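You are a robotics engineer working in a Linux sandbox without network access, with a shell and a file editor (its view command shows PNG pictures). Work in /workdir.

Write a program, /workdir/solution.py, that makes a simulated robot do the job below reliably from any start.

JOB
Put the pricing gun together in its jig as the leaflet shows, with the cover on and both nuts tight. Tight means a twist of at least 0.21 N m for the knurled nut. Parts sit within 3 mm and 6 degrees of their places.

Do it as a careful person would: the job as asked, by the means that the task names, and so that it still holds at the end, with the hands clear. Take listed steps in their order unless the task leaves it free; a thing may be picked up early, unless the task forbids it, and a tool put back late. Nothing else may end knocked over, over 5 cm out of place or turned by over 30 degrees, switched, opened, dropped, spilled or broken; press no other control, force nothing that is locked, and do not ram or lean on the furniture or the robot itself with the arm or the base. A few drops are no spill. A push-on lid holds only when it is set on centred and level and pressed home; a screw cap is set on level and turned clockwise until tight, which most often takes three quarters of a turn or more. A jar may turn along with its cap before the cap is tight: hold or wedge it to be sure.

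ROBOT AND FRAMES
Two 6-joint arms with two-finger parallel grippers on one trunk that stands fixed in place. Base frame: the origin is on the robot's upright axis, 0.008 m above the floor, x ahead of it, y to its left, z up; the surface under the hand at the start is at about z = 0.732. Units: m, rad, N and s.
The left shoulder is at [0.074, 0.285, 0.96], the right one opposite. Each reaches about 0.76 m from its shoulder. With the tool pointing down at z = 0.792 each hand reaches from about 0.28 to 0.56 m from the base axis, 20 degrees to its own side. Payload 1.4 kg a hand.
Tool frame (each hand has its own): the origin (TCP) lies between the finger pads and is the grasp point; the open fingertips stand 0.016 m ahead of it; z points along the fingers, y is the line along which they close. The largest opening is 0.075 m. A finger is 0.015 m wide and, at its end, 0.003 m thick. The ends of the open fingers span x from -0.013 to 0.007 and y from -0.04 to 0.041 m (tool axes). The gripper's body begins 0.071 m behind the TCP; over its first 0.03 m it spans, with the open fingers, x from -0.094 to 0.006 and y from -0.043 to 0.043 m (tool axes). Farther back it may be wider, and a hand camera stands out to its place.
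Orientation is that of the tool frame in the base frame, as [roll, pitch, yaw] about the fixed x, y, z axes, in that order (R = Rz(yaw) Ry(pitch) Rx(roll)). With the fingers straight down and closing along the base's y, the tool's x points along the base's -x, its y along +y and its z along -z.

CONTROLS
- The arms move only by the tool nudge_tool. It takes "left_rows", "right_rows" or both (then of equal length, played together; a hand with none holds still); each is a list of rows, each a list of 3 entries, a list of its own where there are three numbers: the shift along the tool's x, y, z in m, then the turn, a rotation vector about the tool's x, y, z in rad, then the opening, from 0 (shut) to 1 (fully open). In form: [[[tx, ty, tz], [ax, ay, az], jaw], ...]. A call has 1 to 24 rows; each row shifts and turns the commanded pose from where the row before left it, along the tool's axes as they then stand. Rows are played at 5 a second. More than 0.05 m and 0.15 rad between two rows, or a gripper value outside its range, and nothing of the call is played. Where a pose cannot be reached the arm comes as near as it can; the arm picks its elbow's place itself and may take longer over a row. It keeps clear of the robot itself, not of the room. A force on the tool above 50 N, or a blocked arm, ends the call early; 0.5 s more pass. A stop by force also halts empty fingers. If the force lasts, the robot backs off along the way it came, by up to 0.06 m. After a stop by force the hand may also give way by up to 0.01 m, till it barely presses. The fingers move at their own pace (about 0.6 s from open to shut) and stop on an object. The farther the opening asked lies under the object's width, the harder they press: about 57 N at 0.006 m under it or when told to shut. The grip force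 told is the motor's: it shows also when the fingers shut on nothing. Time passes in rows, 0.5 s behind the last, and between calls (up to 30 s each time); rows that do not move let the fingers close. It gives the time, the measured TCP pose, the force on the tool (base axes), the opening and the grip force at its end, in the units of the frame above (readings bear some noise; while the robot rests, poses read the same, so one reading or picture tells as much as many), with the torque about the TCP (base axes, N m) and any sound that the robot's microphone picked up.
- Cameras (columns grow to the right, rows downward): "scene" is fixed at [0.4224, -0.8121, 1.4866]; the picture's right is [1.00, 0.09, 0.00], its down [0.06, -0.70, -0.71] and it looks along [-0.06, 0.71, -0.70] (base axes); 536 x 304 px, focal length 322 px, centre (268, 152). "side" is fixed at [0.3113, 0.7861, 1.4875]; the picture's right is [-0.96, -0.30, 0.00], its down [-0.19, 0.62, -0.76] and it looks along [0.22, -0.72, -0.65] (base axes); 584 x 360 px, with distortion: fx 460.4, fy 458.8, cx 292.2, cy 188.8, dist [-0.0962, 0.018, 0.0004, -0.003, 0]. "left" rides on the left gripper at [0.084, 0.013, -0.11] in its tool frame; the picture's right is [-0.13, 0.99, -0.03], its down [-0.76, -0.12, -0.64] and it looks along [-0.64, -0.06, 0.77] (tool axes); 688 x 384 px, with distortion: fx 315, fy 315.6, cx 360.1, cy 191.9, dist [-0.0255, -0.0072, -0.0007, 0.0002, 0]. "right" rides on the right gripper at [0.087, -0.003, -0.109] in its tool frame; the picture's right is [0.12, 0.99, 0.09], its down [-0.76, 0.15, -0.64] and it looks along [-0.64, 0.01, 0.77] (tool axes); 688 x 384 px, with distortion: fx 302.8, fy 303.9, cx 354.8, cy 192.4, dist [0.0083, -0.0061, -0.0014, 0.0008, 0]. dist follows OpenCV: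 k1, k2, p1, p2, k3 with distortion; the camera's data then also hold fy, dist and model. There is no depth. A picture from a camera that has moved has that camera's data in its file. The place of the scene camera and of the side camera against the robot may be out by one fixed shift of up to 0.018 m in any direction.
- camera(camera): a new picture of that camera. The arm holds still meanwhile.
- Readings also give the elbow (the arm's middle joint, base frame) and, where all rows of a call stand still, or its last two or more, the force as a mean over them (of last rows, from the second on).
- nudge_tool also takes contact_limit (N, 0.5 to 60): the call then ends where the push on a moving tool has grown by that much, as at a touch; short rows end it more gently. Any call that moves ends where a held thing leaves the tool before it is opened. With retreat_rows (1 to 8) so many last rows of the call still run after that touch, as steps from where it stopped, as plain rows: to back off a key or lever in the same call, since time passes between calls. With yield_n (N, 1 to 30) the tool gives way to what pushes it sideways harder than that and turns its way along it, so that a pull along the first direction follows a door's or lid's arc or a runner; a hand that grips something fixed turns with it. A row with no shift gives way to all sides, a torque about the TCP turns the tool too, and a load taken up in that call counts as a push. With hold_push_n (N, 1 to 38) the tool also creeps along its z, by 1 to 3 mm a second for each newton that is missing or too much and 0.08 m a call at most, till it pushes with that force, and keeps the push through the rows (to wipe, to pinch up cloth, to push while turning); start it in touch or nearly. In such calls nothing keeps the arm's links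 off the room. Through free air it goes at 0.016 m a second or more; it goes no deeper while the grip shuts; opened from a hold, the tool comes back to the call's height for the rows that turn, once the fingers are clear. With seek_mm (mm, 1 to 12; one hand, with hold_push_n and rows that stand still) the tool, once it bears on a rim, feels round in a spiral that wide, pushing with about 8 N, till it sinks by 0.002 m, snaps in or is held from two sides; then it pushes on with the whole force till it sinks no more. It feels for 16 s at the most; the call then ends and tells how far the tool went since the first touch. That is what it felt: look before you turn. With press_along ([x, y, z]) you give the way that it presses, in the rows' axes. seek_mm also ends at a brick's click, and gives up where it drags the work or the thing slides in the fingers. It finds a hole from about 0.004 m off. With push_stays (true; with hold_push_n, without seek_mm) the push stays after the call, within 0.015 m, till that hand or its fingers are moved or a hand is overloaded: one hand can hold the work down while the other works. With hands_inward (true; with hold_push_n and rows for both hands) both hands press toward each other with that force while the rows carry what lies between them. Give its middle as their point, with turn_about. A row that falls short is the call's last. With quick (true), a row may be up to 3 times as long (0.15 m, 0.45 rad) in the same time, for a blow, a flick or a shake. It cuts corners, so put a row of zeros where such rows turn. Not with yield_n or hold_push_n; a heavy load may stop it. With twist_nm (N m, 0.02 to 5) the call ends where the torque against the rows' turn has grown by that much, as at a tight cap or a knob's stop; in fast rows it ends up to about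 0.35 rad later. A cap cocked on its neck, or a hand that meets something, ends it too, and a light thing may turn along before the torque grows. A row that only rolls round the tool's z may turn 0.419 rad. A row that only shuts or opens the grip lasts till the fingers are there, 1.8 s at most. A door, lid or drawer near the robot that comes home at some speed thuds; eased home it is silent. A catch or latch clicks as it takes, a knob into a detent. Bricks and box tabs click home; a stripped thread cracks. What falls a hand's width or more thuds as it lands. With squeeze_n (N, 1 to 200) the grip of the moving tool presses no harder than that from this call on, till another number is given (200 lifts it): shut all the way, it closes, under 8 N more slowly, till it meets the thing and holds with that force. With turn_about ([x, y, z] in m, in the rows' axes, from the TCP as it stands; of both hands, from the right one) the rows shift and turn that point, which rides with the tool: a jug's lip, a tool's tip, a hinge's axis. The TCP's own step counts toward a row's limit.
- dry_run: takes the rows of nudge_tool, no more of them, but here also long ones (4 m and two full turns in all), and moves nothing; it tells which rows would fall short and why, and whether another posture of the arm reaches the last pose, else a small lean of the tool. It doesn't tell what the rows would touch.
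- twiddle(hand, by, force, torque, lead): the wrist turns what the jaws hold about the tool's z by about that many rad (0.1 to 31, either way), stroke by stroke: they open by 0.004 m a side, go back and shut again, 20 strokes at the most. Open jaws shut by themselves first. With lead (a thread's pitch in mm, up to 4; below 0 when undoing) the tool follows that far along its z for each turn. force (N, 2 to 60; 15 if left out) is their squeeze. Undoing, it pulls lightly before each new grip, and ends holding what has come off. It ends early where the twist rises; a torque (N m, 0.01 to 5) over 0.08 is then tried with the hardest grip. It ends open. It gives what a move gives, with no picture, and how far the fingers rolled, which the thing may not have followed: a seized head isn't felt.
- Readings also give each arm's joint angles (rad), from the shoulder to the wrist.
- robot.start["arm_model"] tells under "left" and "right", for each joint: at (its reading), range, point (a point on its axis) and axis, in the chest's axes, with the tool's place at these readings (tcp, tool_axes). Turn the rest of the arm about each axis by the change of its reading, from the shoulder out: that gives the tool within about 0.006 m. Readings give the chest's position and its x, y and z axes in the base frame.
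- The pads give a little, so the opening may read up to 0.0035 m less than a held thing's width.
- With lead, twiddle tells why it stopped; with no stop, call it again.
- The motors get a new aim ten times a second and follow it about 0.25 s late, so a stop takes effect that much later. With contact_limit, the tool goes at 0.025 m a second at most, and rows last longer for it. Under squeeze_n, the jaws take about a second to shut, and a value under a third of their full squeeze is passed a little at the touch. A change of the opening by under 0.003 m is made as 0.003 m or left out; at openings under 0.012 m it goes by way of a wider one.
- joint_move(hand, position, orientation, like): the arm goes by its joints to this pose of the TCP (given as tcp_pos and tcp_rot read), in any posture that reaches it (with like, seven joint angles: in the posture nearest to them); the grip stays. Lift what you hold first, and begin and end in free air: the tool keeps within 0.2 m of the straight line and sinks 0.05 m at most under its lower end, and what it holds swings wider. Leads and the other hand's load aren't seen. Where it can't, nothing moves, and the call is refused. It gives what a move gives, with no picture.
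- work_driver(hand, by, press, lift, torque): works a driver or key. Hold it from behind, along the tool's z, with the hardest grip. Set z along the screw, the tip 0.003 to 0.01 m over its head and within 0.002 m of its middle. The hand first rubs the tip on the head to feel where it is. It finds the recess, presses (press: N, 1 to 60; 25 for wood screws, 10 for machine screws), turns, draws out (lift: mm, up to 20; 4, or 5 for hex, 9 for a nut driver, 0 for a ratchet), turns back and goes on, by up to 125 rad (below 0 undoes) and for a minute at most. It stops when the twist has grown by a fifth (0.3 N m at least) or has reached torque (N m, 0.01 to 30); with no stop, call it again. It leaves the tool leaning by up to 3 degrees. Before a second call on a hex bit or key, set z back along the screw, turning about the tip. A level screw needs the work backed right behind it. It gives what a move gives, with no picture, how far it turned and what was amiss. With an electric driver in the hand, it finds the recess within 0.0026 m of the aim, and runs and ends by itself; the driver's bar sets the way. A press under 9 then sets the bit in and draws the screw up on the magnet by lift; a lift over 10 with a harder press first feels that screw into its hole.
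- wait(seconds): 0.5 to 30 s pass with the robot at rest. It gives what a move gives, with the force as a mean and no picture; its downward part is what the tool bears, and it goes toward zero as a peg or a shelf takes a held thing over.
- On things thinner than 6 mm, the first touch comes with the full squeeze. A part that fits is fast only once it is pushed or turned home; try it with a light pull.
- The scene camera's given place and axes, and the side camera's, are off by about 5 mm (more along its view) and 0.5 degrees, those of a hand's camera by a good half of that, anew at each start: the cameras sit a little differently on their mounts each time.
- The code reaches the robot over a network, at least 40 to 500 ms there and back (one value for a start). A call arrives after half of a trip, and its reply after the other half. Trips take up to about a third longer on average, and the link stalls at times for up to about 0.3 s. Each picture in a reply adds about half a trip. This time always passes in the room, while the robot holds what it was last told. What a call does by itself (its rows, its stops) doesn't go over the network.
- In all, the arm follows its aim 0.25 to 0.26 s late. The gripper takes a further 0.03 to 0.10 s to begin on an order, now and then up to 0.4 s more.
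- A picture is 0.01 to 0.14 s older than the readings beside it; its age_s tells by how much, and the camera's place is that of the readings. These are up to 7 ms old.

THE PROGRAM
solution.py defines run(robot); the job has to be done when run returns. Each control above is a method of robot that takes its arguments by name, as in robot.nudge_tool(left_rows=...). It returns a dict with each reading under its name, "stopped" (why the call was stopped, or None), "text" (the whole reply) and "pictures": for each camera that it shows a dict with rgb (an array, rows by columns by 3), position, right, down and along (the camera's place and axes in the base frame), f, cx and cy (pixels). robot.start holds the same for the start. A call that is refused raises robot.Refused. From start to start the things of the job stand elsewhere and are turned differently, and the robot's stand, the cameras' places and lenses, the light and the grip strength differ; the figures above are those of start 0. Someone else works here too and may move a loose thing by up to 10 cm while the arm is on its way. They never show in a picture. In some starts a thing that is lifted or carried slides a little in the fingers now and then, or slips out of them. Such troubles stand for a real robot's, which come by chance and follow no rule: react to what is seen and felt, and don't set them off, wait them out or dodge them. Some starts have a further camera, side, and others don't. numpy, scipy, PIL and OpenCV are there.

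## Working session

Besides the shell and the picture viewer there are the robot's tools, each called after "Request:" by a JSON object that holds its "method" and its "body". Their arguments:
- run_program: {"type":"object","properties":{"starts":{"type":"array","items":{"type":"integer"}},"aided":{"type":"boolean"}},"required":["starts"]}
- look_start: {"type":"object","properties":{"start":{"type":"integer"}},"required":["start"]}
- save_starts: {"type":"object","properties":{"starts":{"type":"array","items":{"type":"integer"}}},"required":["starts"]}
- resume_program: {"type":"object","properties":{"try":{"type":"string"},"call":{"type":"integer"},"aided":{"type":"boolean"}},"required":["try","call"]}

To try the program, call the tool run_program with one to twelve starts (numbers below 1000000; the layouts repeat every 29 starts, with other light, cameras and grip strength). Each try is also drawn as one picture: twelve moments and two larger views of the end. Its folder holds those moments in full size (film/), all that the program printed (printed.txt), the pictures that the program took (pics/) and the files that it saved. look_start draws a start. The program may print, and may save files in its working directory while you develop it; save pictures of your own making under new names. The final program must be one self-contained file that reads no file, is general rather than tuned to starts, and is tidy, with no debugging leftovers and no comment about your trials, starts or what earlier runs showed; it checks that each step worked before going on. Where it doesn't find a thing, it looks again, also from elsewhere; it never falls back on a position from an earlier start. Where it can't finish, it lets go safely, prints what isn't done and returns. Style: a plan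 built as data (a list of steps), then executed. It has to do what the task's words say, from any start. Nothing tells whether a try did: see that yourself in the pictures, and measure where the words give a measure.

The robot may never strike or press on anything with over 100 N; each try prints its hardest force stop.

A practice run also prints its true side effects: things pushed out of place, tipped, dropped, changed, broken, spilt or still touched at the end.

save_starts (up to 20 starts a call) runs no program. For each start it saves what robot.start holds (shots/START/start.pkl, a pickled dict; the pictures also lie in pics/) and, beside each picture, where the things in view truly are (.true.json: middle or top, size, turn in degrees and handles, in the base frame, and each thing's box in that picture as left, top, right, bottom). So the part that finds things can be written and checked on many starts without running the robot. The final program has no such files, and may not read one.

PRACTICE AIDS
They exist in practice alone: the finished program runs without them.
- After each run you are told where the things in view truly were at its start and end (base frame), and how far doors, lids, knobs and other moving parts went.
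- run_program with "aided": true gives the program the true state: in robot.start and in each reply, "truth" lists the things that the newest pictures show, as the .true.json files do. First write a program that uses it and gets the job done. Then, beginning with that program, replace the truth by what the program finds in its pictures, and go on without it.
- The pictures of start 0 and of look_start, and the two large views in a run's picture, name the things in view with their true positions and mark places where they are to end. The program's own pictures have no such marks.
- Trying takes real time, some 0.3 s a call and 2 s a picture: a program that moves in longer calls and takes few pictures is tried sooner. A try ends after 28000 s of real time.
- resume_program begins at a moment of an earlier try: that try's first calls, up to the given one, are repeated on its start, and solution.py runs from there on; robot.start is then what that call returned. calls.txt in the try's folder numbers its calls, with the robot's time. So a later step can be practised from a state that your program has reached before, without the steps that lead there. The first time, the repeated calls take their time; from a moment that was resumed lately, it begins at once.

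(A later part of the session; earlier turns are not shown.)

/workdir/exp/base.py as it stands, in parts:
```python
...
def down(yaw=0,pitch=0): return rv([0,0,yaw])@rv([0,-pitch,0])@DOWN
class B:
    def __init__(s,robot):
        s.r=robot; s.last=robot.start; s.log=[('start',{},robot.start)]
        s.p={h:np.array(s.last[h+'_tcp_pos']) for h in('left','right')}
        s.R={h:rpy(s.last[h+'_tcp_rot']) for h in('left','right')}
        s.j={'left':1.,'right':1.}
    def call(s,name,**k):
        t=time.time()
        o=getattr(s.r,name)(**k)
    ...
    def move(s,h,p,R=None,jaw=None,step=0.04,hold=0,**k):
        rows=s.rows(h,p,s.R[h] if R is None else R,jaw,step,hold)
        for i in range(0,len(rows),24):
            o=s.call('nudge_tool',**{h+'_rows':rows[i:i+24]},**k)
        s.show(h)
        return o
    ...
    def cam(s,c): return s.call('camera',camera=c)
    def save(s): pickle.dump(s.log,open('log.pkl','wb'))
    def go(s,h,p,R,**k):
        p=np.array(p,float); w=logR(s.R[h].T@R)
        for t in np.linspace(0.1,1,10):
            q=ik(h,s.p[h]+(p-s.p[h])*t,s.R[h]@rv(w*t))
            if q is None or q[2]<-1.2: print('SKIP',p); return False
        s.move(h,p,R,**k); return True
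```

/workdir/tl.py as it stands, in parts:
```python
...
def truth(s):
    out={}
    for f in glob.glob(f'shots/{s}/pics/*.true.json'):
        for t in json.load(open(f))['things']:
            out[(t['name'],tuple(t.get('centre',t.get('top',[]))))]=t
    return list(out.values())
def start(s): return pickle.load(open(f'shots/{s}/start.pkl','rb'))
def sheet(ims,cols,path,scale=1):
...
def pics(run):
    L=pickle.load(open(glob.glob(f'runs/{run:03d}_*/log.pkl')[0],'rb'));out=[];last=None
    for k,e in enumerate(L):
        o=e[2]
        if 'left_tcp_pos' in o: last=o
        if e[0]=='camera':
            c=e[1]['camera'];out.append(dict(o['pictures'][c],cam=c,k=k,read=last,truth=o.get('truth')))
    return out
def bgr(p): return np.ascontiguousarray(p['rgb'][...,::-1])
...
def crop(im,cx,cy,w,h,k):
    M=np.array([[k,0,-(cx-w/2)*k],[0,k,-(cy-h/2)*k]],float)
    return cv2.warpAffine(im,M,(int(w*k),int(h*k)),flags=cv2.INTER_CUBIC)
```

View /workdir/v/a.png

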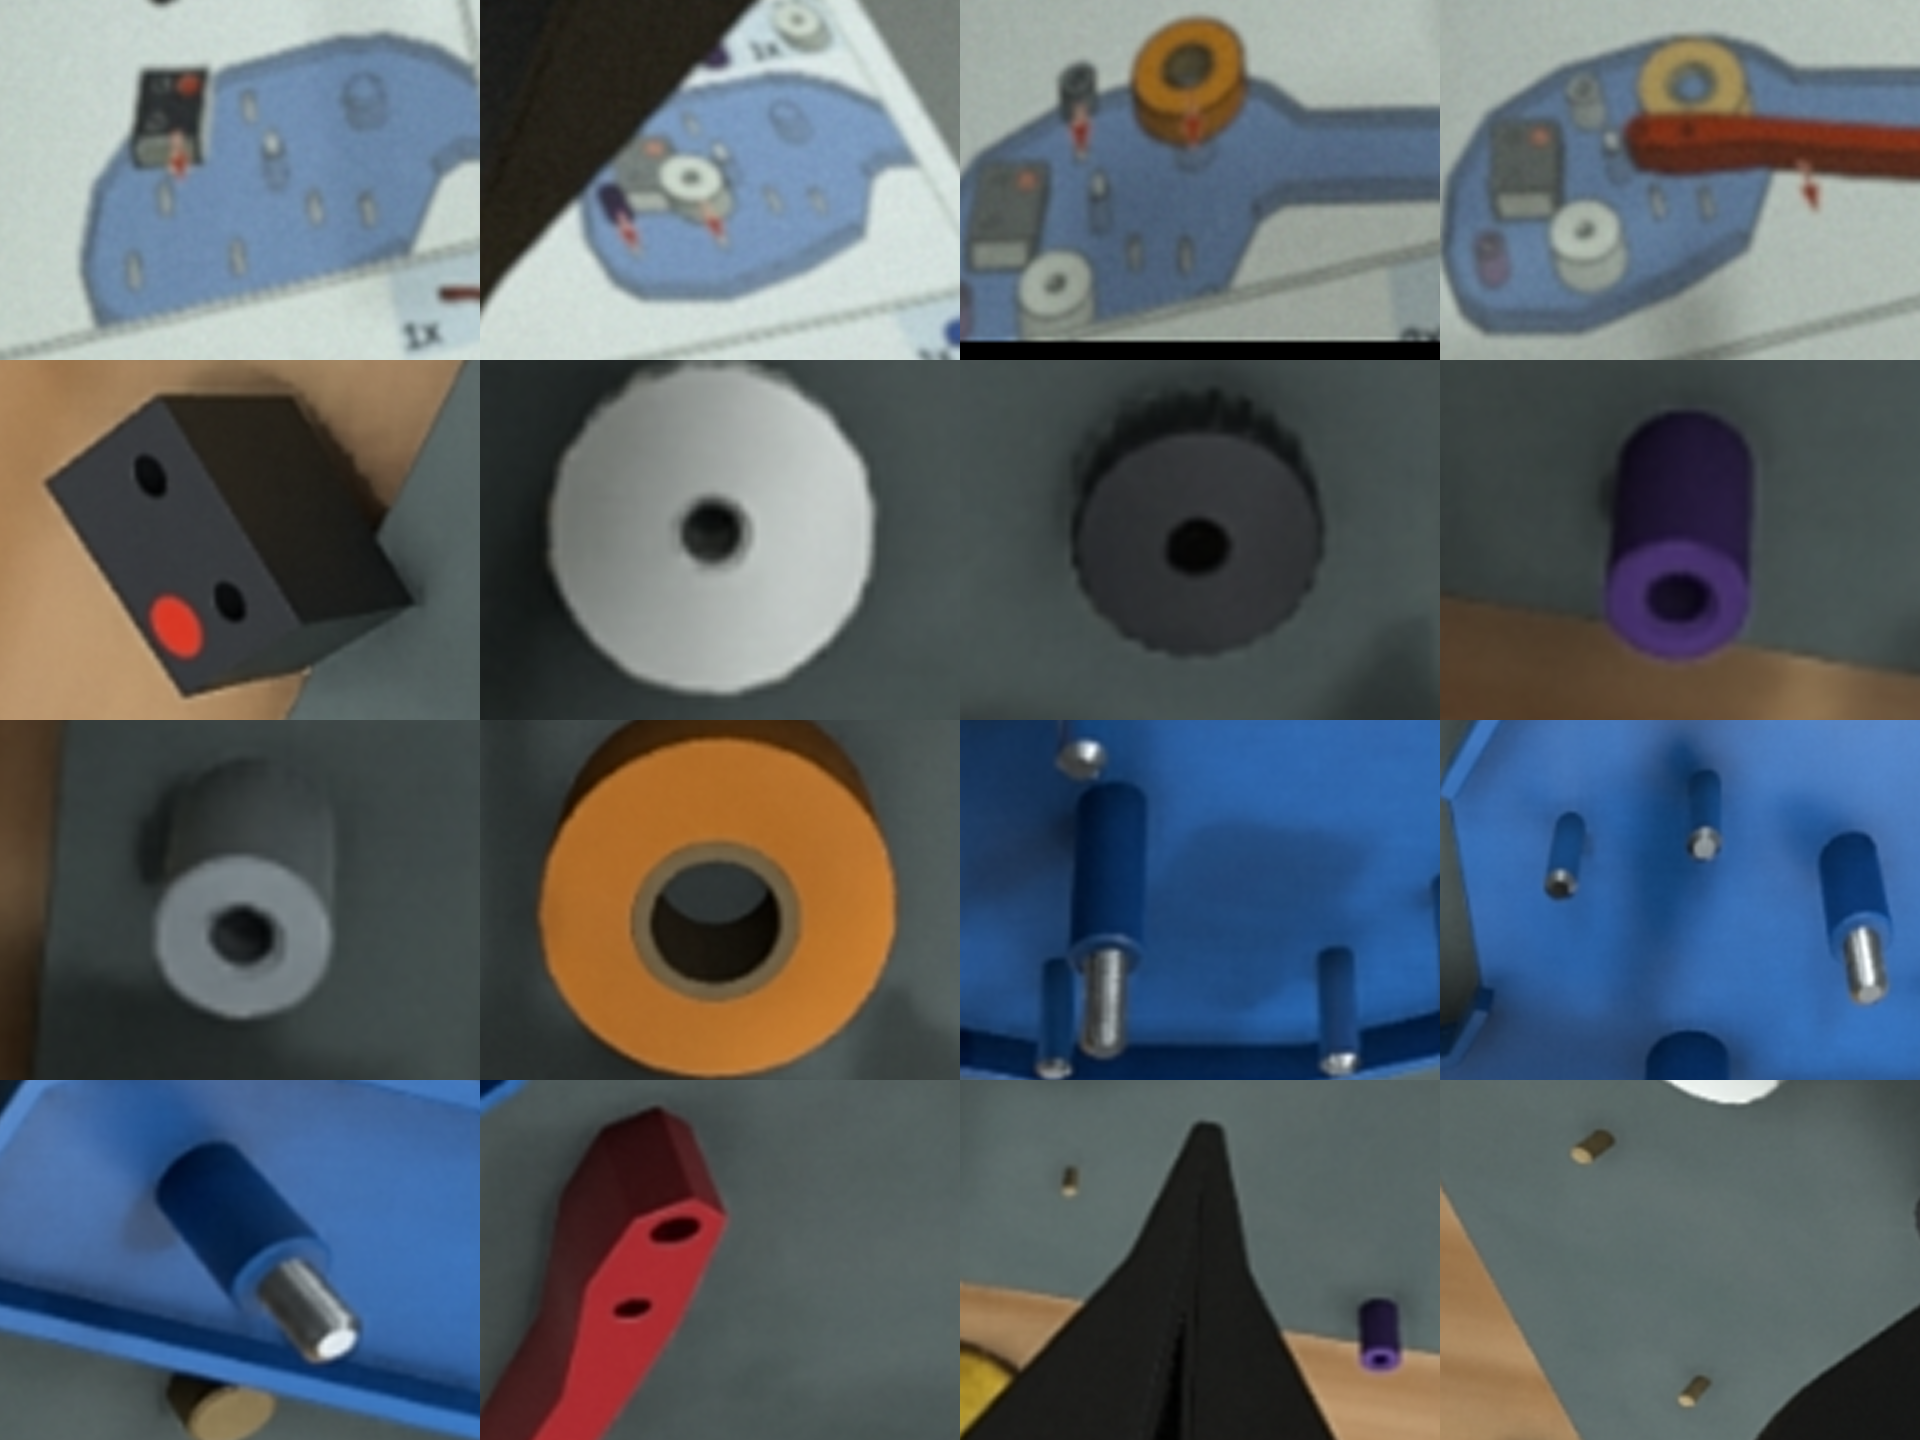

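```bash
cd /workdir
cat > exp/ortho.py <<'E'
import sys; sys.path.insert(0,'.')
from tl import *
def proj(p,X):
    R=np.array([p['right'],p['down'],p['along']]);Y=(X-p['position'])@R.T
    x=Y[...,0]/Y[...,2];y=Y[...,1]/Y[...,2];k1,k2,p1,p2,k3=p.get('dist',np.zeros(5));r=x*x+y*y;g=1+k1*r+k2*r*r
    return np.stack([(x*g+2*p1*x*y+p2*(r+2*x*x))*p['f']+p['cx'],(y*g+p1*(r+2*y*y)+2*p2*x*y)*p.get('fy',p['f'])+p['cy']],-1)
def ortho(p,c,yaw,z,w,h,k=5):
    u,v=np.meshgrid((np.arange(w*k)/k-w/2),-(np.arange(h*k)/k-h/2));a=np.radians(yaw)
    X=np.stack([c[0]+(u*np.cos(a)-v*np.sin(a))/1e3,c[1]+(u*np.sin(a)+v*np.cos(a))/1e3,0*u+z],-1)
    m=proj(p,X).astype(np.float32);return cv2.remap(bgr(p),m[...,0],m[...,1],cv2.INTER_CUBIC)
if __name__=='__main__':
    P=pics(5);Q=pics(4)
    sheet([ortho(Q[7],(0.483,-0.083),-92,0.751,300,180),ortho(P[31],(0.454,0.132),66,0.762,300,80)],1,'v/a.png')
E
python3 exp/ortho.py
```

```text
(no output)
```

View /workdir/v/a.png

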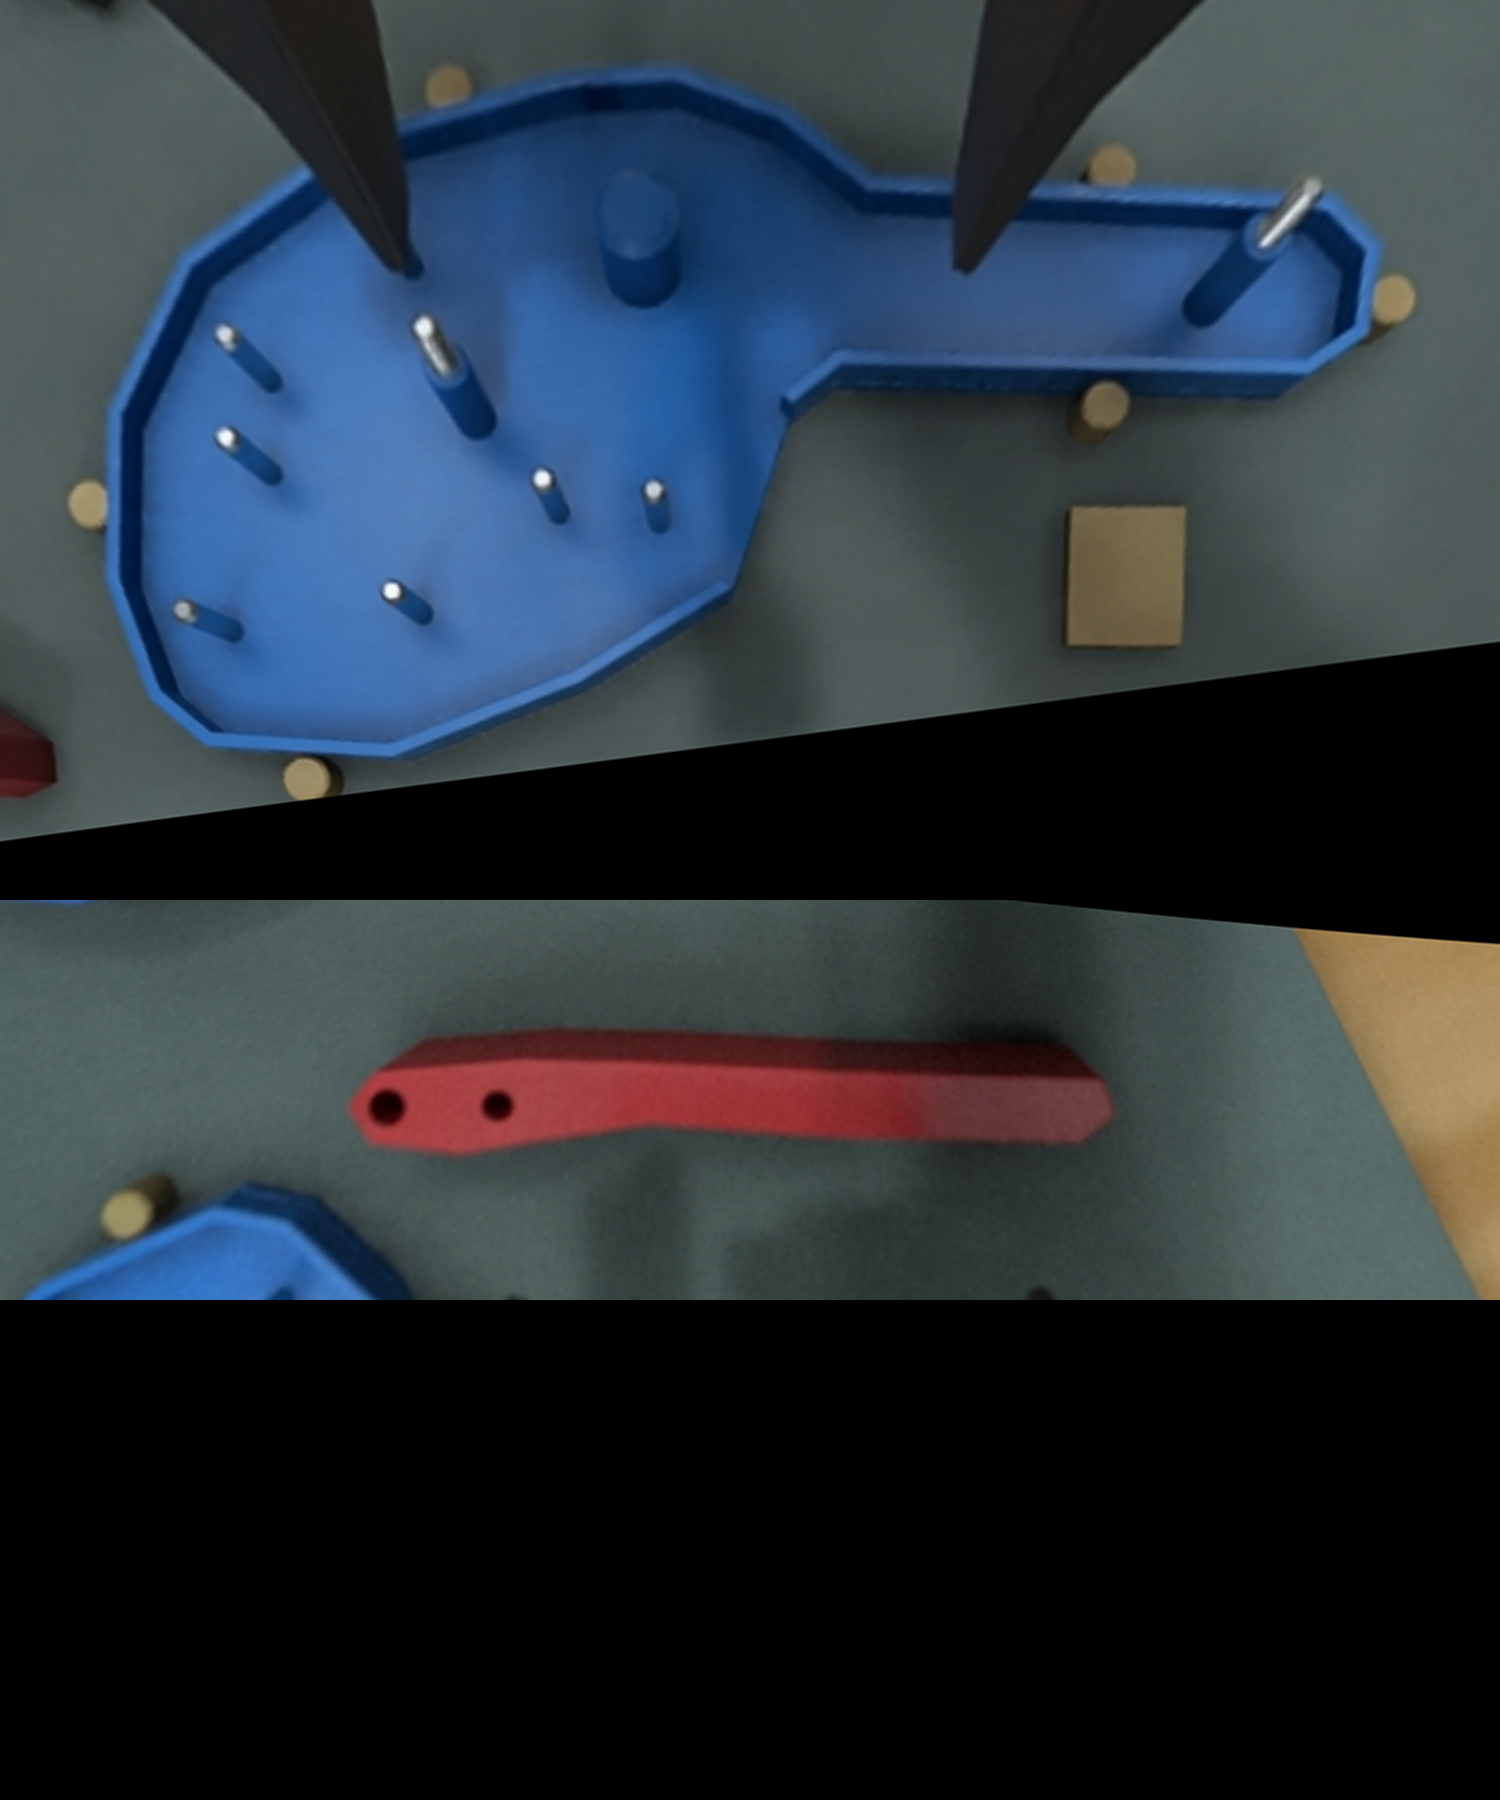

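```bash
cd /workdir && mkdir -p src && cat > src/a_math.py <<'E'
import cv2
import numpy as np
from scipy import ndimage
from scipy.spatial.transform import Rotation

MM = 1e-3
DEG = np.pi / 180
UP = np.array([0.0, 0.0, 1.0])
HANDS = ("left", "right")


# ---------------------------------------------------------------- poses

def turn(vector):
    return cv2.Rodrigues(np.array(vector, float))[0]


def turn_vector(rotation):
    skew = (rotation - rotation.T)[[2, 0, 1], [1, 2, 0]] / 2
    sine, cosine = np.linalg.norm(skew), (np.trace(rotation) - 1) / 2
    if cosine < -0.99:
        return Rotation.from_matrix(rotation).as_rotvec()
    return skew * (np.arctan2(sine, cosine) / sine if sine > 1e-12 else 1.0)


def pose(position=(0, 0, 0), rotation=None):
    result = np.eye(4)
    result[:3, 3] = position
    if rotation is not None:
        result[:3, :3] = rotation
    return result


def inverse(frame):
    return pose(-frame[:3, :3].T @ frame[:3, 3], frame[:3, :3].T)


def apply(frame, points):
    return np.asarray(points, float) @ frame[:3, :3].T + frame[:3, 3]


def shifted(frame, shift):
    return pose(frame[:3, 3] + shift, frame[:3, :3])


def stepped(frame, step):
    """The frame after a shift and a turn along its own axes."""
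    return frame @ pose(step[:3], turn(step[3:]))


def step_between(start, end):
    relative = inverse(start) @ end
    return np.r_[relative[:3, 3], turn_vector(relative[:3, :3])]


def wrap(angle):
    return (angle + np.pi) % (2 * np.pi) - np.pi


def yaw_of(frame):
    return np.arctan2(frame[1, 0] - frame[0, 1], frame[0, 0] + frame[1, 1])


def lean_of(frame):
    return np.arccos(np.clip(frame[2, 2], -1, 1))


def unit(vectors):
    return vectors / np.maximum(np.linalg.norm(vectors, axis=-1, keepdims=True), 1e-12)


def cross2(a, b):
    return a[..., 0] * b[..., 1] - a[..., 1] * b[..., 0]


def spread(*sigmas):
    return np.diag(np.square(sigmas))

E
cat > src/c_vision.py <<'E'

# ---------------------------------------------------------------- pictures

class Picture:
    """A camera picture with its lens; points are given in the camera's own frame."""

    def __init__(self, data):
        self.rgb = np.asarray(data["rgb"], np.uint8)
        self.height, self.width = self.rgb.shape[:2]
        self.focal = np.array([data["f"], data.get("fy", data["f"])], float)
        self.centre = np.array([data["cx"], data["cy"]], float) - 0.5
        self.lens = np.array(data.get("dist", np.zeros(5)), float)
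        left, _, right = np.linalg.svd(np.column_stack([data["right"], data["down"], data["along"]]))
        self.frame = pose(data["position"], left @ right)
        self.soft = cv2.GaussianBlur(self.rgb.astype(np.float32), (0, 0), 0.7)
        self.tone = np.log(self.soft + 25)
        self.hidden = np.zeros((self.height, self.width), np.uint8)

    def project(self, points):
        depth = np.maximum(points[..., 2], 1e-3)
        x, y = (np.clip(points[..., i] / depth, -1.7, 1.7) for i in (0, 1))
        k1, k2, p1, p2, k3 = self.lens
        r2 = x * x + y * y
        near = np.minimum(r2, 2.6)
        gain = 1 + near * (k1 + near * (k2 + near * k3))
        bent = np.stack([x * gain + 2 * p1 * x * y + p2 * (r2 + 2 * x * x),
                         y * gain + p1 * (r2 + 2 * y * y) + 2 * p2 * x * y], -1)
        return bent * self.focal + self.centre

    def pixels(self, world_points):
        return self.project(apply(inverse(self.frame), world_points))

    def rays(self, pixels):
        flat = (np.asarray(pixels, float).reshape(-1, 1, 2) - self.centre) / self.focal
        flat = cv2.undistortPoints(flat, np.eye(3), self.lens)[:, 0]
        return np.column_stack([flat, np.ones(len(flat))])

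    def on_level(self, pixels, height):
        """Where the pixels' rays meet a level plane, in the base frame."""
        rays = self.rays(pixels) @ self.frame[:3, :3].T
        return self.frame[:3, 3] + rays * ((height - self.frame[2, 3]) / np.minimum(rays[:, 2:], -0.02))

    def shows(self, pixels, border=3):
        column, row = np.round(pixels[..., 0]).astype(int), np.round(pixels[..., 1]).astype(int)
        inside = (column >= border) & (column < self.width - border) & (row >= border) & (row < self.height - border)
        return inside & (self.hidden[row.clip(0, self.height - 1), column.clip(0, self.width - 1)] == 0)


def sample(image, pixels):
    grid = np.asarray(pixels, np.float32).reshape(len(pixels), -1, 2)
    values = cv2.remap(image, grid[..., 0], grid[..., 1], cv2.INTER_LINEAR, borderMode=cv2.BORDER_REPLICATE)
    return values.reshape(np.shape(pixels)[:-1] + image.shape[2:])


def paint(mask, pixels, hull=False):
    corners = np.round(np.asarray(pixels) * 8).astype(np.int32)
    cv2.fillPoly(mask, [cv2.convexHull(corners) if hull else corners], 1, cv2.LINE_8, 3)


# ---------------------------------------------------------------- shapes

def ring(x, y, radius, count=24):
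    angles = np.arange(count) * 2 * np.pi / count
    return np.column_stack([x + radius * np.cos(angles), y + radius * np.sin(angles)])


def at_height(outline, z):
    return np.column_stack([outline, np.full(len(outline), z)])


def inset(outline, depth):
    """A counter-clockwise outline moved inward."""
    along = unit(np.roll(outline, -1, 0) - outline)
    after = np.column_stack([-along[:, 1], along[:, 0]])
    before = np.roll(after, 1, 0)
    return outline + depth * (before + after) / (1 + np.sum(before * after, 1, keepdims=True))


class Shape:
    """Upright prisms and cylinders, in mm, with the edges that a camera can see on them."""

    def __init__(self, spacing=2.0):
        self.spacing = spacing
        self.points, self.tangents = np.zeros((0, 3)), np.zeros((0, 3))
        self.prisms, self.cylinders = [], []

    def add_edge(self, points, tangents):
        self.points = np.vstack([self.points, points])
        self.tangents = np.vstack([self.tangents, unit(np.broadcast_to(tangents, np.shape(points)))])

    def path(self, corners):
        for start, end in zip(corners[:-1], corners[1:]):
            count = max(1, int(np.linalg.norm(end - start) / self.spacing + 0.37))
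            self.add_edge(start + np.outer((np.arange(count) + 0.5) / count, end - start), end - start)
        return self

    def circle(self, x, y, z, radius):
        around = ring(0, 0, 1, max(12, int(7 * radius / self.spacing)))
        self.add_edge(at_height(around * radius + [x, y], z), at_height(around[:, ::-1] * [-1, 1], 0))
        return self

    def cylinder(self, x, y, radius, low, high):
        self.cylinders.append((x, y, radius, low, high))
        return self.circle(x, y, low, radius).circle(x, y, high, radius)

    def prism(self, outline, low, high, edges=True):
        outline = np.array(outline, float)
        self.prisms.append((outline, low, high))
        for z in (low, high) if edges else ():
            self.path(at_height(np.vstack([outline, outline[:1]]), z))
        return self

    def uprights(self, corners, low, high):
        for x, y in corners:
            self.path(np.array([[x, y, low], [x, y, high]], float))
        return self

    def edges(self, eye):
        """Edge points and their tangents, with the cylinders' flanks as they are seen from the eye."""
        points, tangents = [self.points], [self.tangents]
        for x, y, radius, low, high in self.cylinders:
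            away = np.hypot(eye[0] - x, eye[1] - y)
            count = int((high - low) / min(self.spacing, 2.0) + 0.37)
            heights = low + (np.arange(count) + 0.5) * (high - low) / max(count, 1)
            for side in (-1, 1):
                angle = np.arctan2(eye[1] - y, eye[0] - x) + side * np.arccos(min(radius / away, 1))
                flank = [x + radius * np.cos(angle), y + radius * np.sin(angle)]
                points.append(np.column_stack([np.tile(flank, (count, 1)), heights]))
                tangents.append(np.tile(UP, (count, 1)))
        return np.vstack(points), np.vstack(tangents)

    def blocks(self, points, eye, grow=-0.1):
        """Which of the points this shape hides from the eye."""
        way = eye - points
        rise = np.where(np.abs(way[:, 2]) < 1e-6, 1e-6, way[:, 2])
        blocked = np.zeros(len(points), bool)

        def within(low, high):
            ends = np.sort([(low - grow - points[:, 2]) / rise, (high + grow - points[:, 2]) / rise], 0).clip(0, 1)
            index = np.flatnonzero((ends[1] > ends[0]) & ~blocked)
            start = points[index, :2] + way[index, :2] * ends[0, index, None]
            return index, start, way[index, :2] * (ends[1] - ends[0])[index, None]

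        for x, y, radius, low, high in self.cylinders:
            index, start, run = within(low, high)
            share = (np.sum(([x, y] - start) * run, 1) / (np.sum(run * run, 1) + 1e-12)).clip(0, 1)
            blocked[index] = np.linalg.norm(start + run * share[:, None] - [x, y], axis=1) < radius + grow
        for outline, low, high in self.prisms:
            index, start, run = within(low, high)
            corners = inset(outline, -grow)
            sides = np.roll(corners, -1, 0) - corners
            offset, run = corners - start[:, None], run[:, None] + 1e-9
            slant = cross2(run, sides) + 1e-12
            on_ray, on_side = cross2(offset, sides) / slant, cross2(offset, run) / slant
            ahead = (on_side >= 0) & (on_side < 1) & (on_ray > 0)
            blocked[index] = np.any(ahead & (on_ray < 1), 1) | (ahead.sum(1) % 2 == 1)
        return blocked

    def silhouette(self, picture, seen, size):
        """The pixels that the shape covers; seen is its pose in the camera's frame."""
        mask = np.zeros((picture.height, picture.width), np.uint8)
        for outline, low, high in self.prisms:
            foot, top = (picture.project(apply(seen, at_height(outline, z) * size)) for z in (low, high))
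            paint(mask, top)
            for i in range(len(outline)):
                paint(mask, [foot[i - 1], foot[i], top[i], top[i - 1]])
        for x, y, radius, low, high in self.cylinders:
            rims = np.vstack([at_height(ring(x, y, radius), z) for z in (low, high)])
            paint(mask, picture.project(apply(seen, rims * size)), hull=True)
        return mask


# ---------------------------------------------------------------- fitting shapes to pictures

class Outline:
    """The visible edge points of a shape in a picture; others are (shape, pose in the camera) that may hide it."""

    def __init__(self, picture, shape, seen, size, others=()):
        eye = inverse(seen)[:3, 3] / size
        points, tangents = shape.edges(eye)
        index = np.flatnonzero(~shape.blocks(points, eye))
        self.possible = len(index)
        in_camera = apply(seen, points[index] * size)
        keep = (in_camera[:, 2] > 0.03) & picture.shows(picture.project(in_camera))
        for other, other_seen in others:
            back = inverse(other_seen)
            keep[keep] = ~other.blocks(apply(back, in_camera[keep]) / size, back[:3, 3] / size, grow=1.2)
        self.picture, self.index = picture, index[keep]
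        self.points, self.tangents = points[self.index] * size, tangents[self.index]

    def place(self, seen):
        """Pixels, edge normals, and how far each point moves along its normal with a step of the pose."""
        in_camera = apply(seen, self.points)
        pixels = self.picture.project(in_camera)
        flow = np.stack([self.picture.project(in_camera + 1e-5 * axis) - pixels for axis in seen[:3, :3].T], 1) * 1e5
        normals = unit(np.einsum("nij,ni->nj", flow, self.tangents))[:, ::-1] * [-1, 1]
        by_shift = np.einsum("nij,nj->ni", flow, normals)
        return pixels, normals, np.hstack([by_shift, np.cross(self.points, by_shift)])


def profiles(image, pixels, normals, reach):
    """The image's slope across each edge point, at offsets along the normal."""
    offsets = np.arange(-reach - 1, reach + 1.01, 0.5)
    across = pixels[:, None] + offsets[:, None] * normals[:, None]
    along = (normals[:, ::-1] * [-1, 1])[:, None]
    values = sum(sample(image, across + k * along) for k in (-1.0, 0.0, 1.0)) / 3
    return offsets[1:-1], values[:, 2:] - values[:, :-2]


def nearest_peaks(offsets, slopes, width, enough):
    """For each profile the offset and height of the best peak, near ones preferred."""
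    left, middle, right = slopes[:, :-2], slopes[:, 1:-1], slopes[:, 2:]
    merit = np.tanh(middle / enough) * np.exp(-0.5 * (offsets[1:-1] / width) ** 2)
    merit = np.where((middle >= left) & (middle > right), merit, 0)
    best = (np.arange(len(slopes)), merit.argmax(1))
    between = 0.5 * (left[best] - right[best]) / np.minimum(left[best] - 2 * middle[best] + right[best], -1e-9)
    return offsets[1:-1][best[1]] + 0.5 * between.clip(-1, 1), np.where(merit[best] > 0, middle[best], 0)


def find_edges(picture, pixels, normals, reach):
    offsets, slopes = profiles(picture.tone, pixels, normals, reach)
    misses, heights = nearest_peaks(offsets, np.linalg.norm(slopes, axis=2), reach * 0.6, 0.15)
    return misses, ((heights - 0.02) / 0.07).clip(0, 1)


def robust_step(jacobian, misses, weights, width, noise, off_prior, stiffness):
    step = np.zeros(6)
    for _ in range(4):
        trust = weights / (1 + ((misses - jacobian @ step) / width) ** 2) ** 2 / noise ** 2
        information = jacobian.T @ (jacobian * trust[:, None])
        step = np.linalg.solve(information + stiffness, jacobian.T @ (trust * misses) - stiffness @ off_prior)
    return step, information


def fit_silhouette(picture, shape, guess, doubt, size, likeness, others=(), reaches=(24, 14, 8, 5, 3)):
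    """Pulls the shape's outer contour onto the border of the region that has its colour."""
    seen, stiffness = guess, np.linalg.inv(doubt)
    for reach in reaches:
        outline = Outline(picture, shape, seen, size, others)
        if len(outline.points) < 8:
            break
        pixels, normals, jacobian = outline.place(seen)
        mask = shape.silhouette(picture, seen, size).astype(np.float32)
        inward = np.round(sample(mask, pixels + 1.8 * normals) - sample(mask, pixels - 1.8 * normals))
        offsets, slopes = profiles(likeness, pixels, normals, reach)
        slopes = slopes * inward[:, None] * picture.shows(pixels[:, None] + offsets[:, None] * normals[:, None])
        misses, heights = nearest_peaks(offsets, slopes, reach * 0.8, 0.3)
        step, _ = robust_step(jacobian, misses, ((heights - 0.04) / 0.1).clip(0, 1), reach * 0.6,
                              max(1.0, reach / 3), step_between(guess, seen), stiffness)
        seen = stepped(seen, step)
    return seen


class Fit:
    """A shape's pose in the camera's frame, refined on all of its edges."""

    def __init__(self, picture, shape, start, prior, doubt, size, others=(), reaches=(3, 2, 2, 1.5)):
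        self.seen, self.information = start, np.zeros((6, 6))
        self.support = self.visible = self.count = 0
        outline = Outline(picture, shape, start, size, others)
        if len(outline.points) < 8:
            return
        stiffness = np.linalg.inv(doubt)
        for reach in reaches:
            pixels, normals, jacobian = outline.place(self.seen)
            misses, weights = find_edges(picture, pixels, normals, reach)
            step, self.information = robust_step(jacobian, misses, weights, reach * 0.6, 0.8,
                                                 step_between(prior, self.seen), stiffness)
            self.seen = stepped(self.seen, step)
        agreeing = np.minimum(2 * weights, 1) * (np.abs(misses - jacobian @ step) < 0.7)
        self.count, self.support = agreeing.sum(), agreeing.mean()
        self.visible = len(agreeing) / outline.possible

E
cat > lib.py <<'E'
import glob as _g
for _f in sorted(_g.glob('/workdir/src/*.py')): exec(compile(open(_f).read(),_f,'exec'))
from tl import *
np.set_printoptions(precision=3,suppress=True,linewidth=170)
def draw(pic,items,size,k=2,box=None,im=None):
    if im is None:
        im=np.ascontiguousarray(pic.rgb[...,::-1])
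    x0,y0,w,h=box or (0,0,pic.width,pic.height)
    im=cv2.warpAffine(im,np.array([[k,0,-x0*k],[0,k,-y0*k]],float),(int(w*k),int(h*k)),flags=cv2.INTER_CUBIC)
    for n,(sh,seen) in enumerate(items):
        o=Outline(pic,sh,seen,size)
        if len(o.points)==0: continue
        for u in (o.place(seen)[0]-[x0,y0])*k: cv2.circle(im,(int(u[0]*8),int(u[1]*8)),6,[(0,255,255),(0,255,0),(255,0,255)][n%3],-1,cv2.LINE_AA,3)
    return im
E
python3 -c "
from lib import *
P=pics(5)
ims=[]
for i in (22,25):
    p=P[i];pic=Picture(p);h=p['cam'];r=p['read']
    T=pose(r[h+'_tcp_pos'],Rotation.from_euler('xyz',r[h+'_tcp_rot']).as_matrix())
    im=cv2.LUT(bgr(p),(255*(np.arange(256)/255)**0.55).astype(np.uint8))
    im=crop(im,350,257,500,254,3.5)
    for y in(-37.5,37.5):
      for x,z in ((0,0),(0,16),(7,0),(-13,0),(6,-71),(-94,-71)):
        u=(pic.pixels(apply(T,np.array([x,y,z])*MM))-[100,130])*3.5
        cv2.circle(im,(int(u[0]),int(u[1])),3,(0,0,255),-1)
    ims.append(im)
sheet(ims,1,'v/a.png')
"
```

```text
(no output)
```

View /workdir/v/a.png

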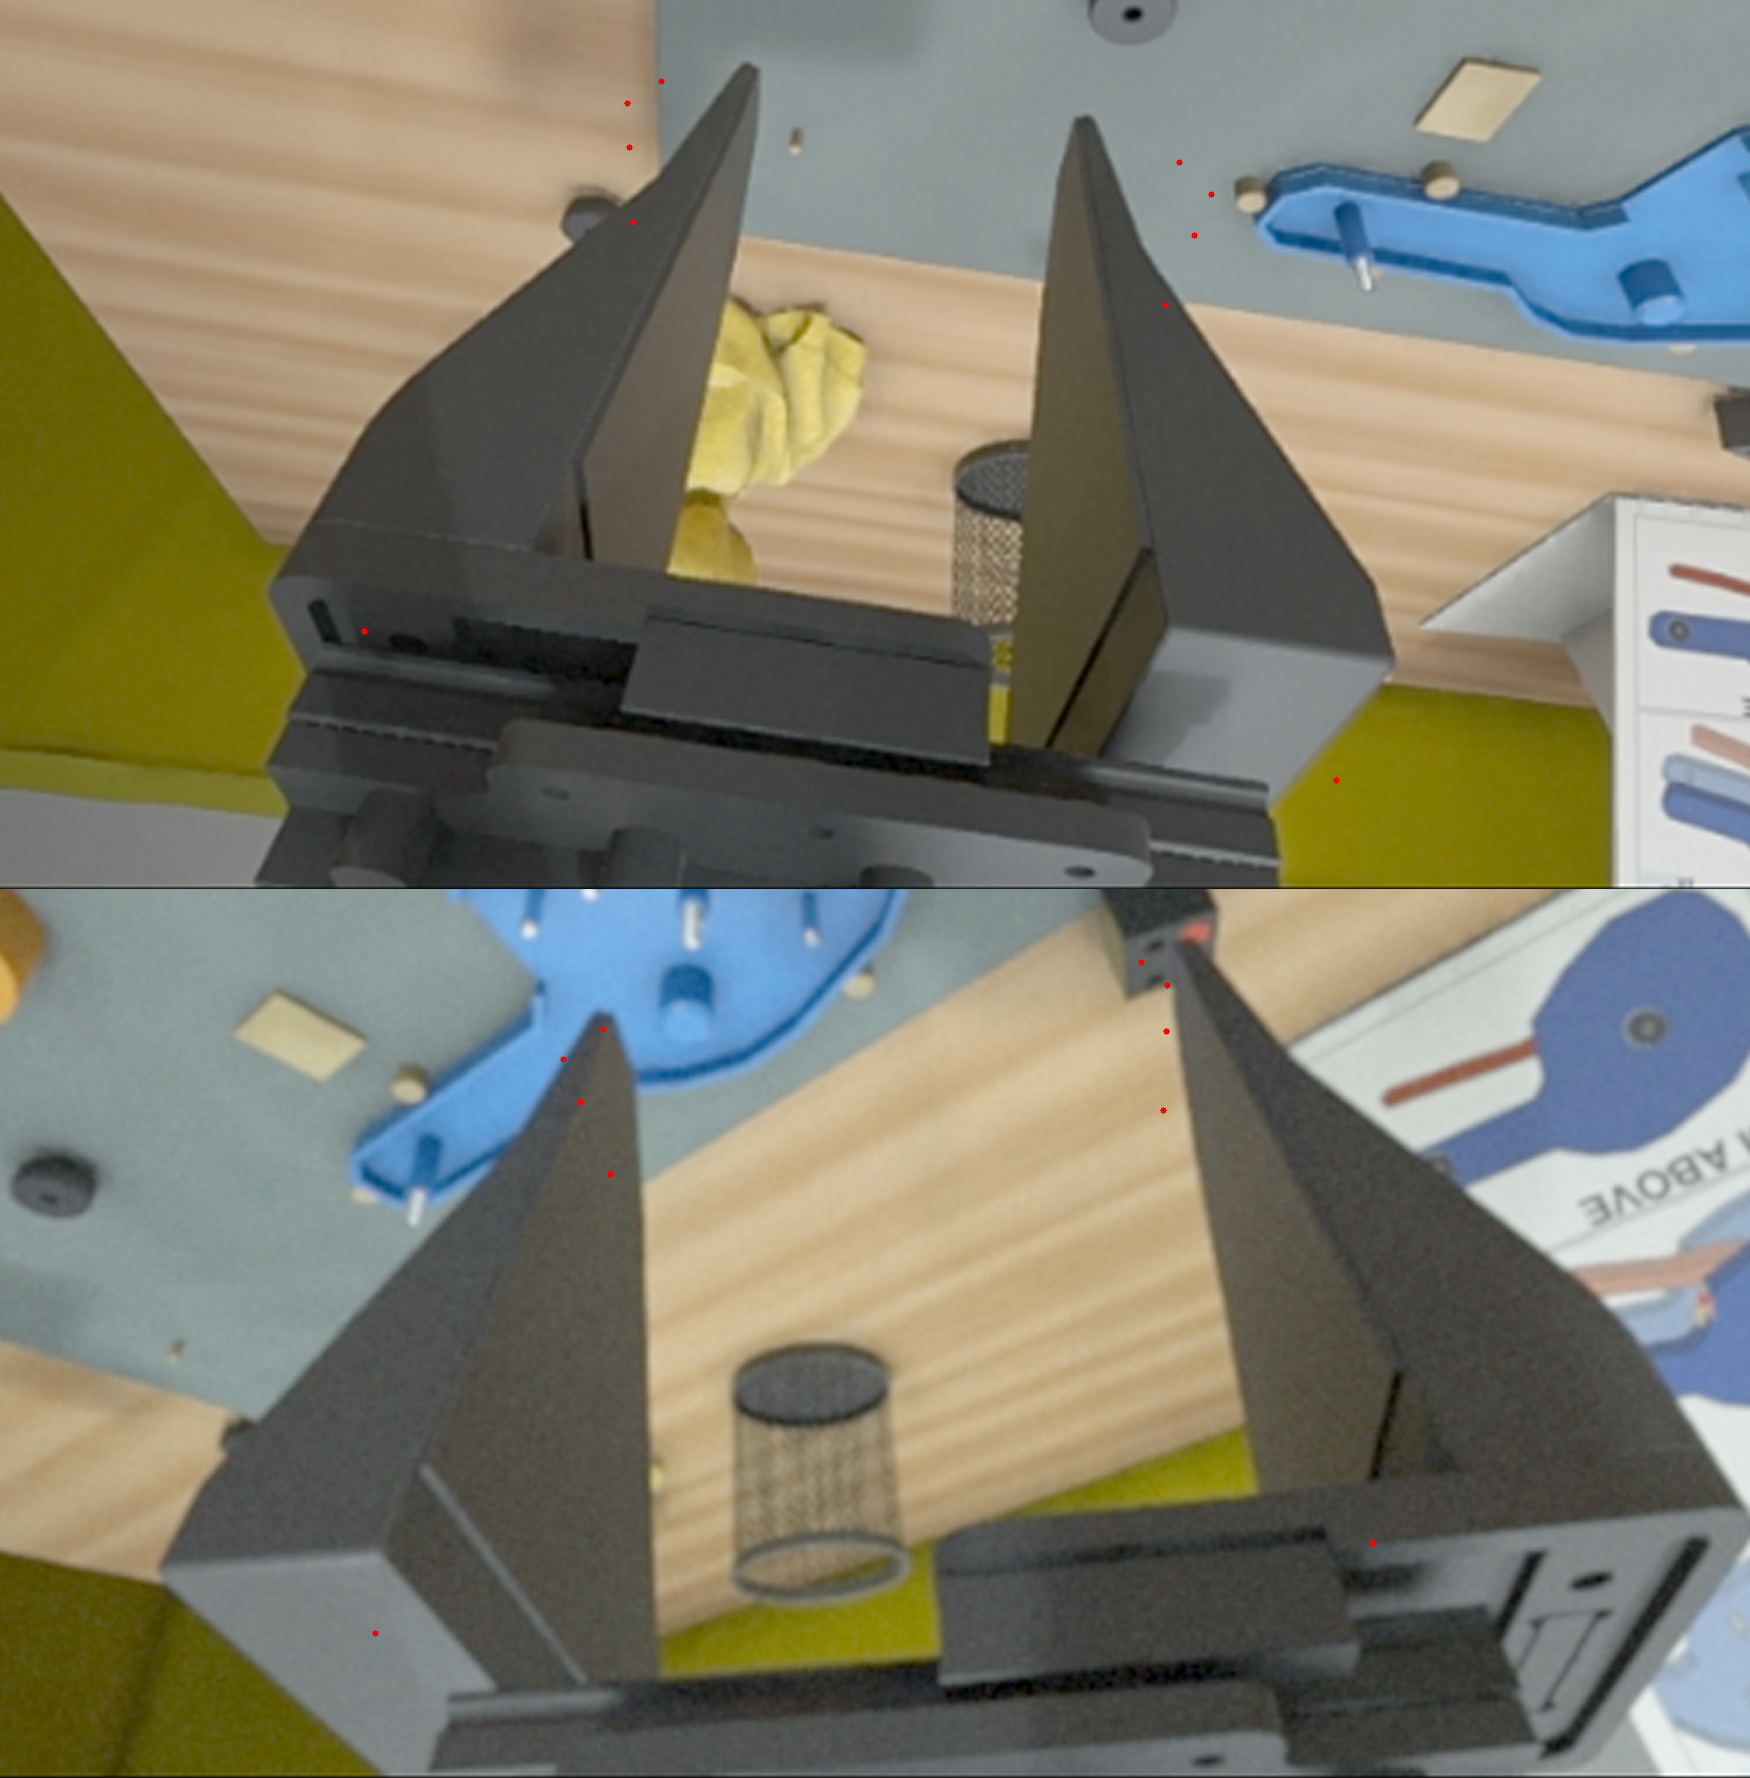

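```bash
cd /workdir && cat exp/kin.py exp/base.py > solution.py; cat >> solution.py <<'E'
def run(robot):
    b=B(robot)
    try:
        b.go('left',[0.33,0.2,0.9],down(-1.57,0.4))
        b.go('right',[0.36,-0.05,0.87],down(0,0.0))
        for p,y,pi in [([0.38,0.05,0.93],-1.57,0.95),([0.38,0.05,0.90],-1.57,0.95),([0.38,0.12,0.99],-1.57,0.95)]:
            if b.go('left',p,down(y,pi)): b.cam('left')
        b.go('right',[0.36,-0.05,0.87],down(-1.3,0.0)); b.cam('left')
        b.go('right',[0.36,-0.08,0.87],down(1.57,0.0)); b.cam('left')
        b.go('left',[0.36,0.08,0.93],down(-1.57,0.95)); b.cam('left')
        b.go('left',[0.4,0.4,0.88],down(0.5,-0.2))
        b.go('right',[0.4,-0.35,0.88],down(0,-0.2))
        for h in ('left','right'):
            for j in (1,0.66,0.33,0): b.move(h,b.p[h],jaw=j); b.cam(h)
    finally: b.save()
E
sed -i "s/^        print(len(s.log)-1,name.*/        if o.get('stopped') or 'reach' in o['text']: print(len(s.log)-1,name,o.get('stopped'),'reach' in o['text'])/; s/^        s.show(h)/        if s.verbose: s.show(h)/; s/^class B:/class B:\n    verbose=False/" exp/base.py solution.py
```

```text
(no output)
```

Request:
{"method": "run_program", "body": {"starts": [4], "aided": true}}

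```text
start 4: the program ran to its end; ended at 44 s after 32 calls; force stops 0; side effects: none; picture: runs/006_start4/film.png
truly, at the start (base frame, m): price label roll middle [0.364, -0.245, 0.756], turned -60.0 degrees; guide roller middle [0.614, -0.326, 0.748], turned 74.0 degrees; feed wheel middle [0.633, -0.134, 0.748], turned 102.0 degrees; ink roller middle [0.5, -0.337, 0.748], turned -67.0 degrees; print head middle [0.507, 0.257, 0.756], turned -79.0 degrees; trigger lever middle [0.523, 0.339, 0.756], turned 163.0 degrees; pricing gun cover middle [0.34, 0.172, 0.755], turned -97.0 degrees; knurled nut middle [0.422, -0.104, 0.752], turned 83.0 degrees; knurled nut middle [0.656, -0.068, 0.744], turned -57.0 degrees; pricing gun parts board middle [0.437, 0.058, 0.746], turned -84.0 degrees; pricing gun shell middle [0.497, 0.063, 0.765], turned -84.0 degrees
truly, at the end (base frame, m): price label roll middle [0.364, -0.245, 0.756], turned -60.0 degrees; guide roller middle [0.614, -0.326, 0.748], turned 74.0 degrees; feed wheel middle [0.633, -0.134, 0.748], turned 102.0 degrees; ink roller middle [0.5, -0.337, 0.748], turned -67.0 degrees; print head middle [0.507, 0.257, 0.756], turned -79.0 degrees; trigger lever middle [0.523, 0.339, 0.756], turned 163.0 degrees; pricing gun cover middle [0.34, 0.172, 0.755], turned -97.0 degrees; knurled nut middle [0.422, -0.104, 0.752], turned 83.0 degrees; knurled nut middle [0.656, -0.068, 0.744], turned -57.0 degrees; spray bottle middle [0.272, 0.58, 0.872], turned 176.0 degrees; pricing gun leaflet middle [0.745, 0.389, 0.869], turned -84.0 degrees; pricing gun shell middle [0.497, 0.063, 0.765], turned -84.0 degrees; pricing gun parts board middle [0.437, 0.058, 0.746], turned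 -84.0 degrees; yellow t-shirt middle [0.785, -0.248, 0.774], its own corners (two of the hem, then the upper outer ends) [[0.7, -0.247, 0.739], [0.789, -0.219, 0.739], [0.812, -0.346, 0.738], [0.719, -0.18, 0.739]], the middle of its top edge [0.88, -0.306, 0.744], 17% lying open
```

```bash
cd /workdir && ls runs; python3 -c "
from lib import *
P=pics(6)
ims=[]
for p in P[:-8]:
    pic=Picture(p);h='right';r=p['read']
    T=pose(r[h+'_tcp_pos'],Rotation.from_euler('xyz',r[h+'_tcp_rot']).as_matrix())
    im=cv2.LUT(bgr(p),(255*(np.arange(256)/255)**0.55).astype(np.uint8))
    for y in(-37.5,37.5):
      for x,z in ((0,0),(0,16),(6,-71),(-94,-71)):
        u=(pic.pixels(apply(T,np.array([x,y,z])*MM)))
        cv2.circle(im,(int(u[0]),int(u[1])),1,(0,0,255),-1)
    ims.append(im[::-1,::-1][100:,100:600])
sheet(ims,3,'v/a.png',1.3)
"
```

```text
002_start1
004_start0
005_start0
006_start4
```

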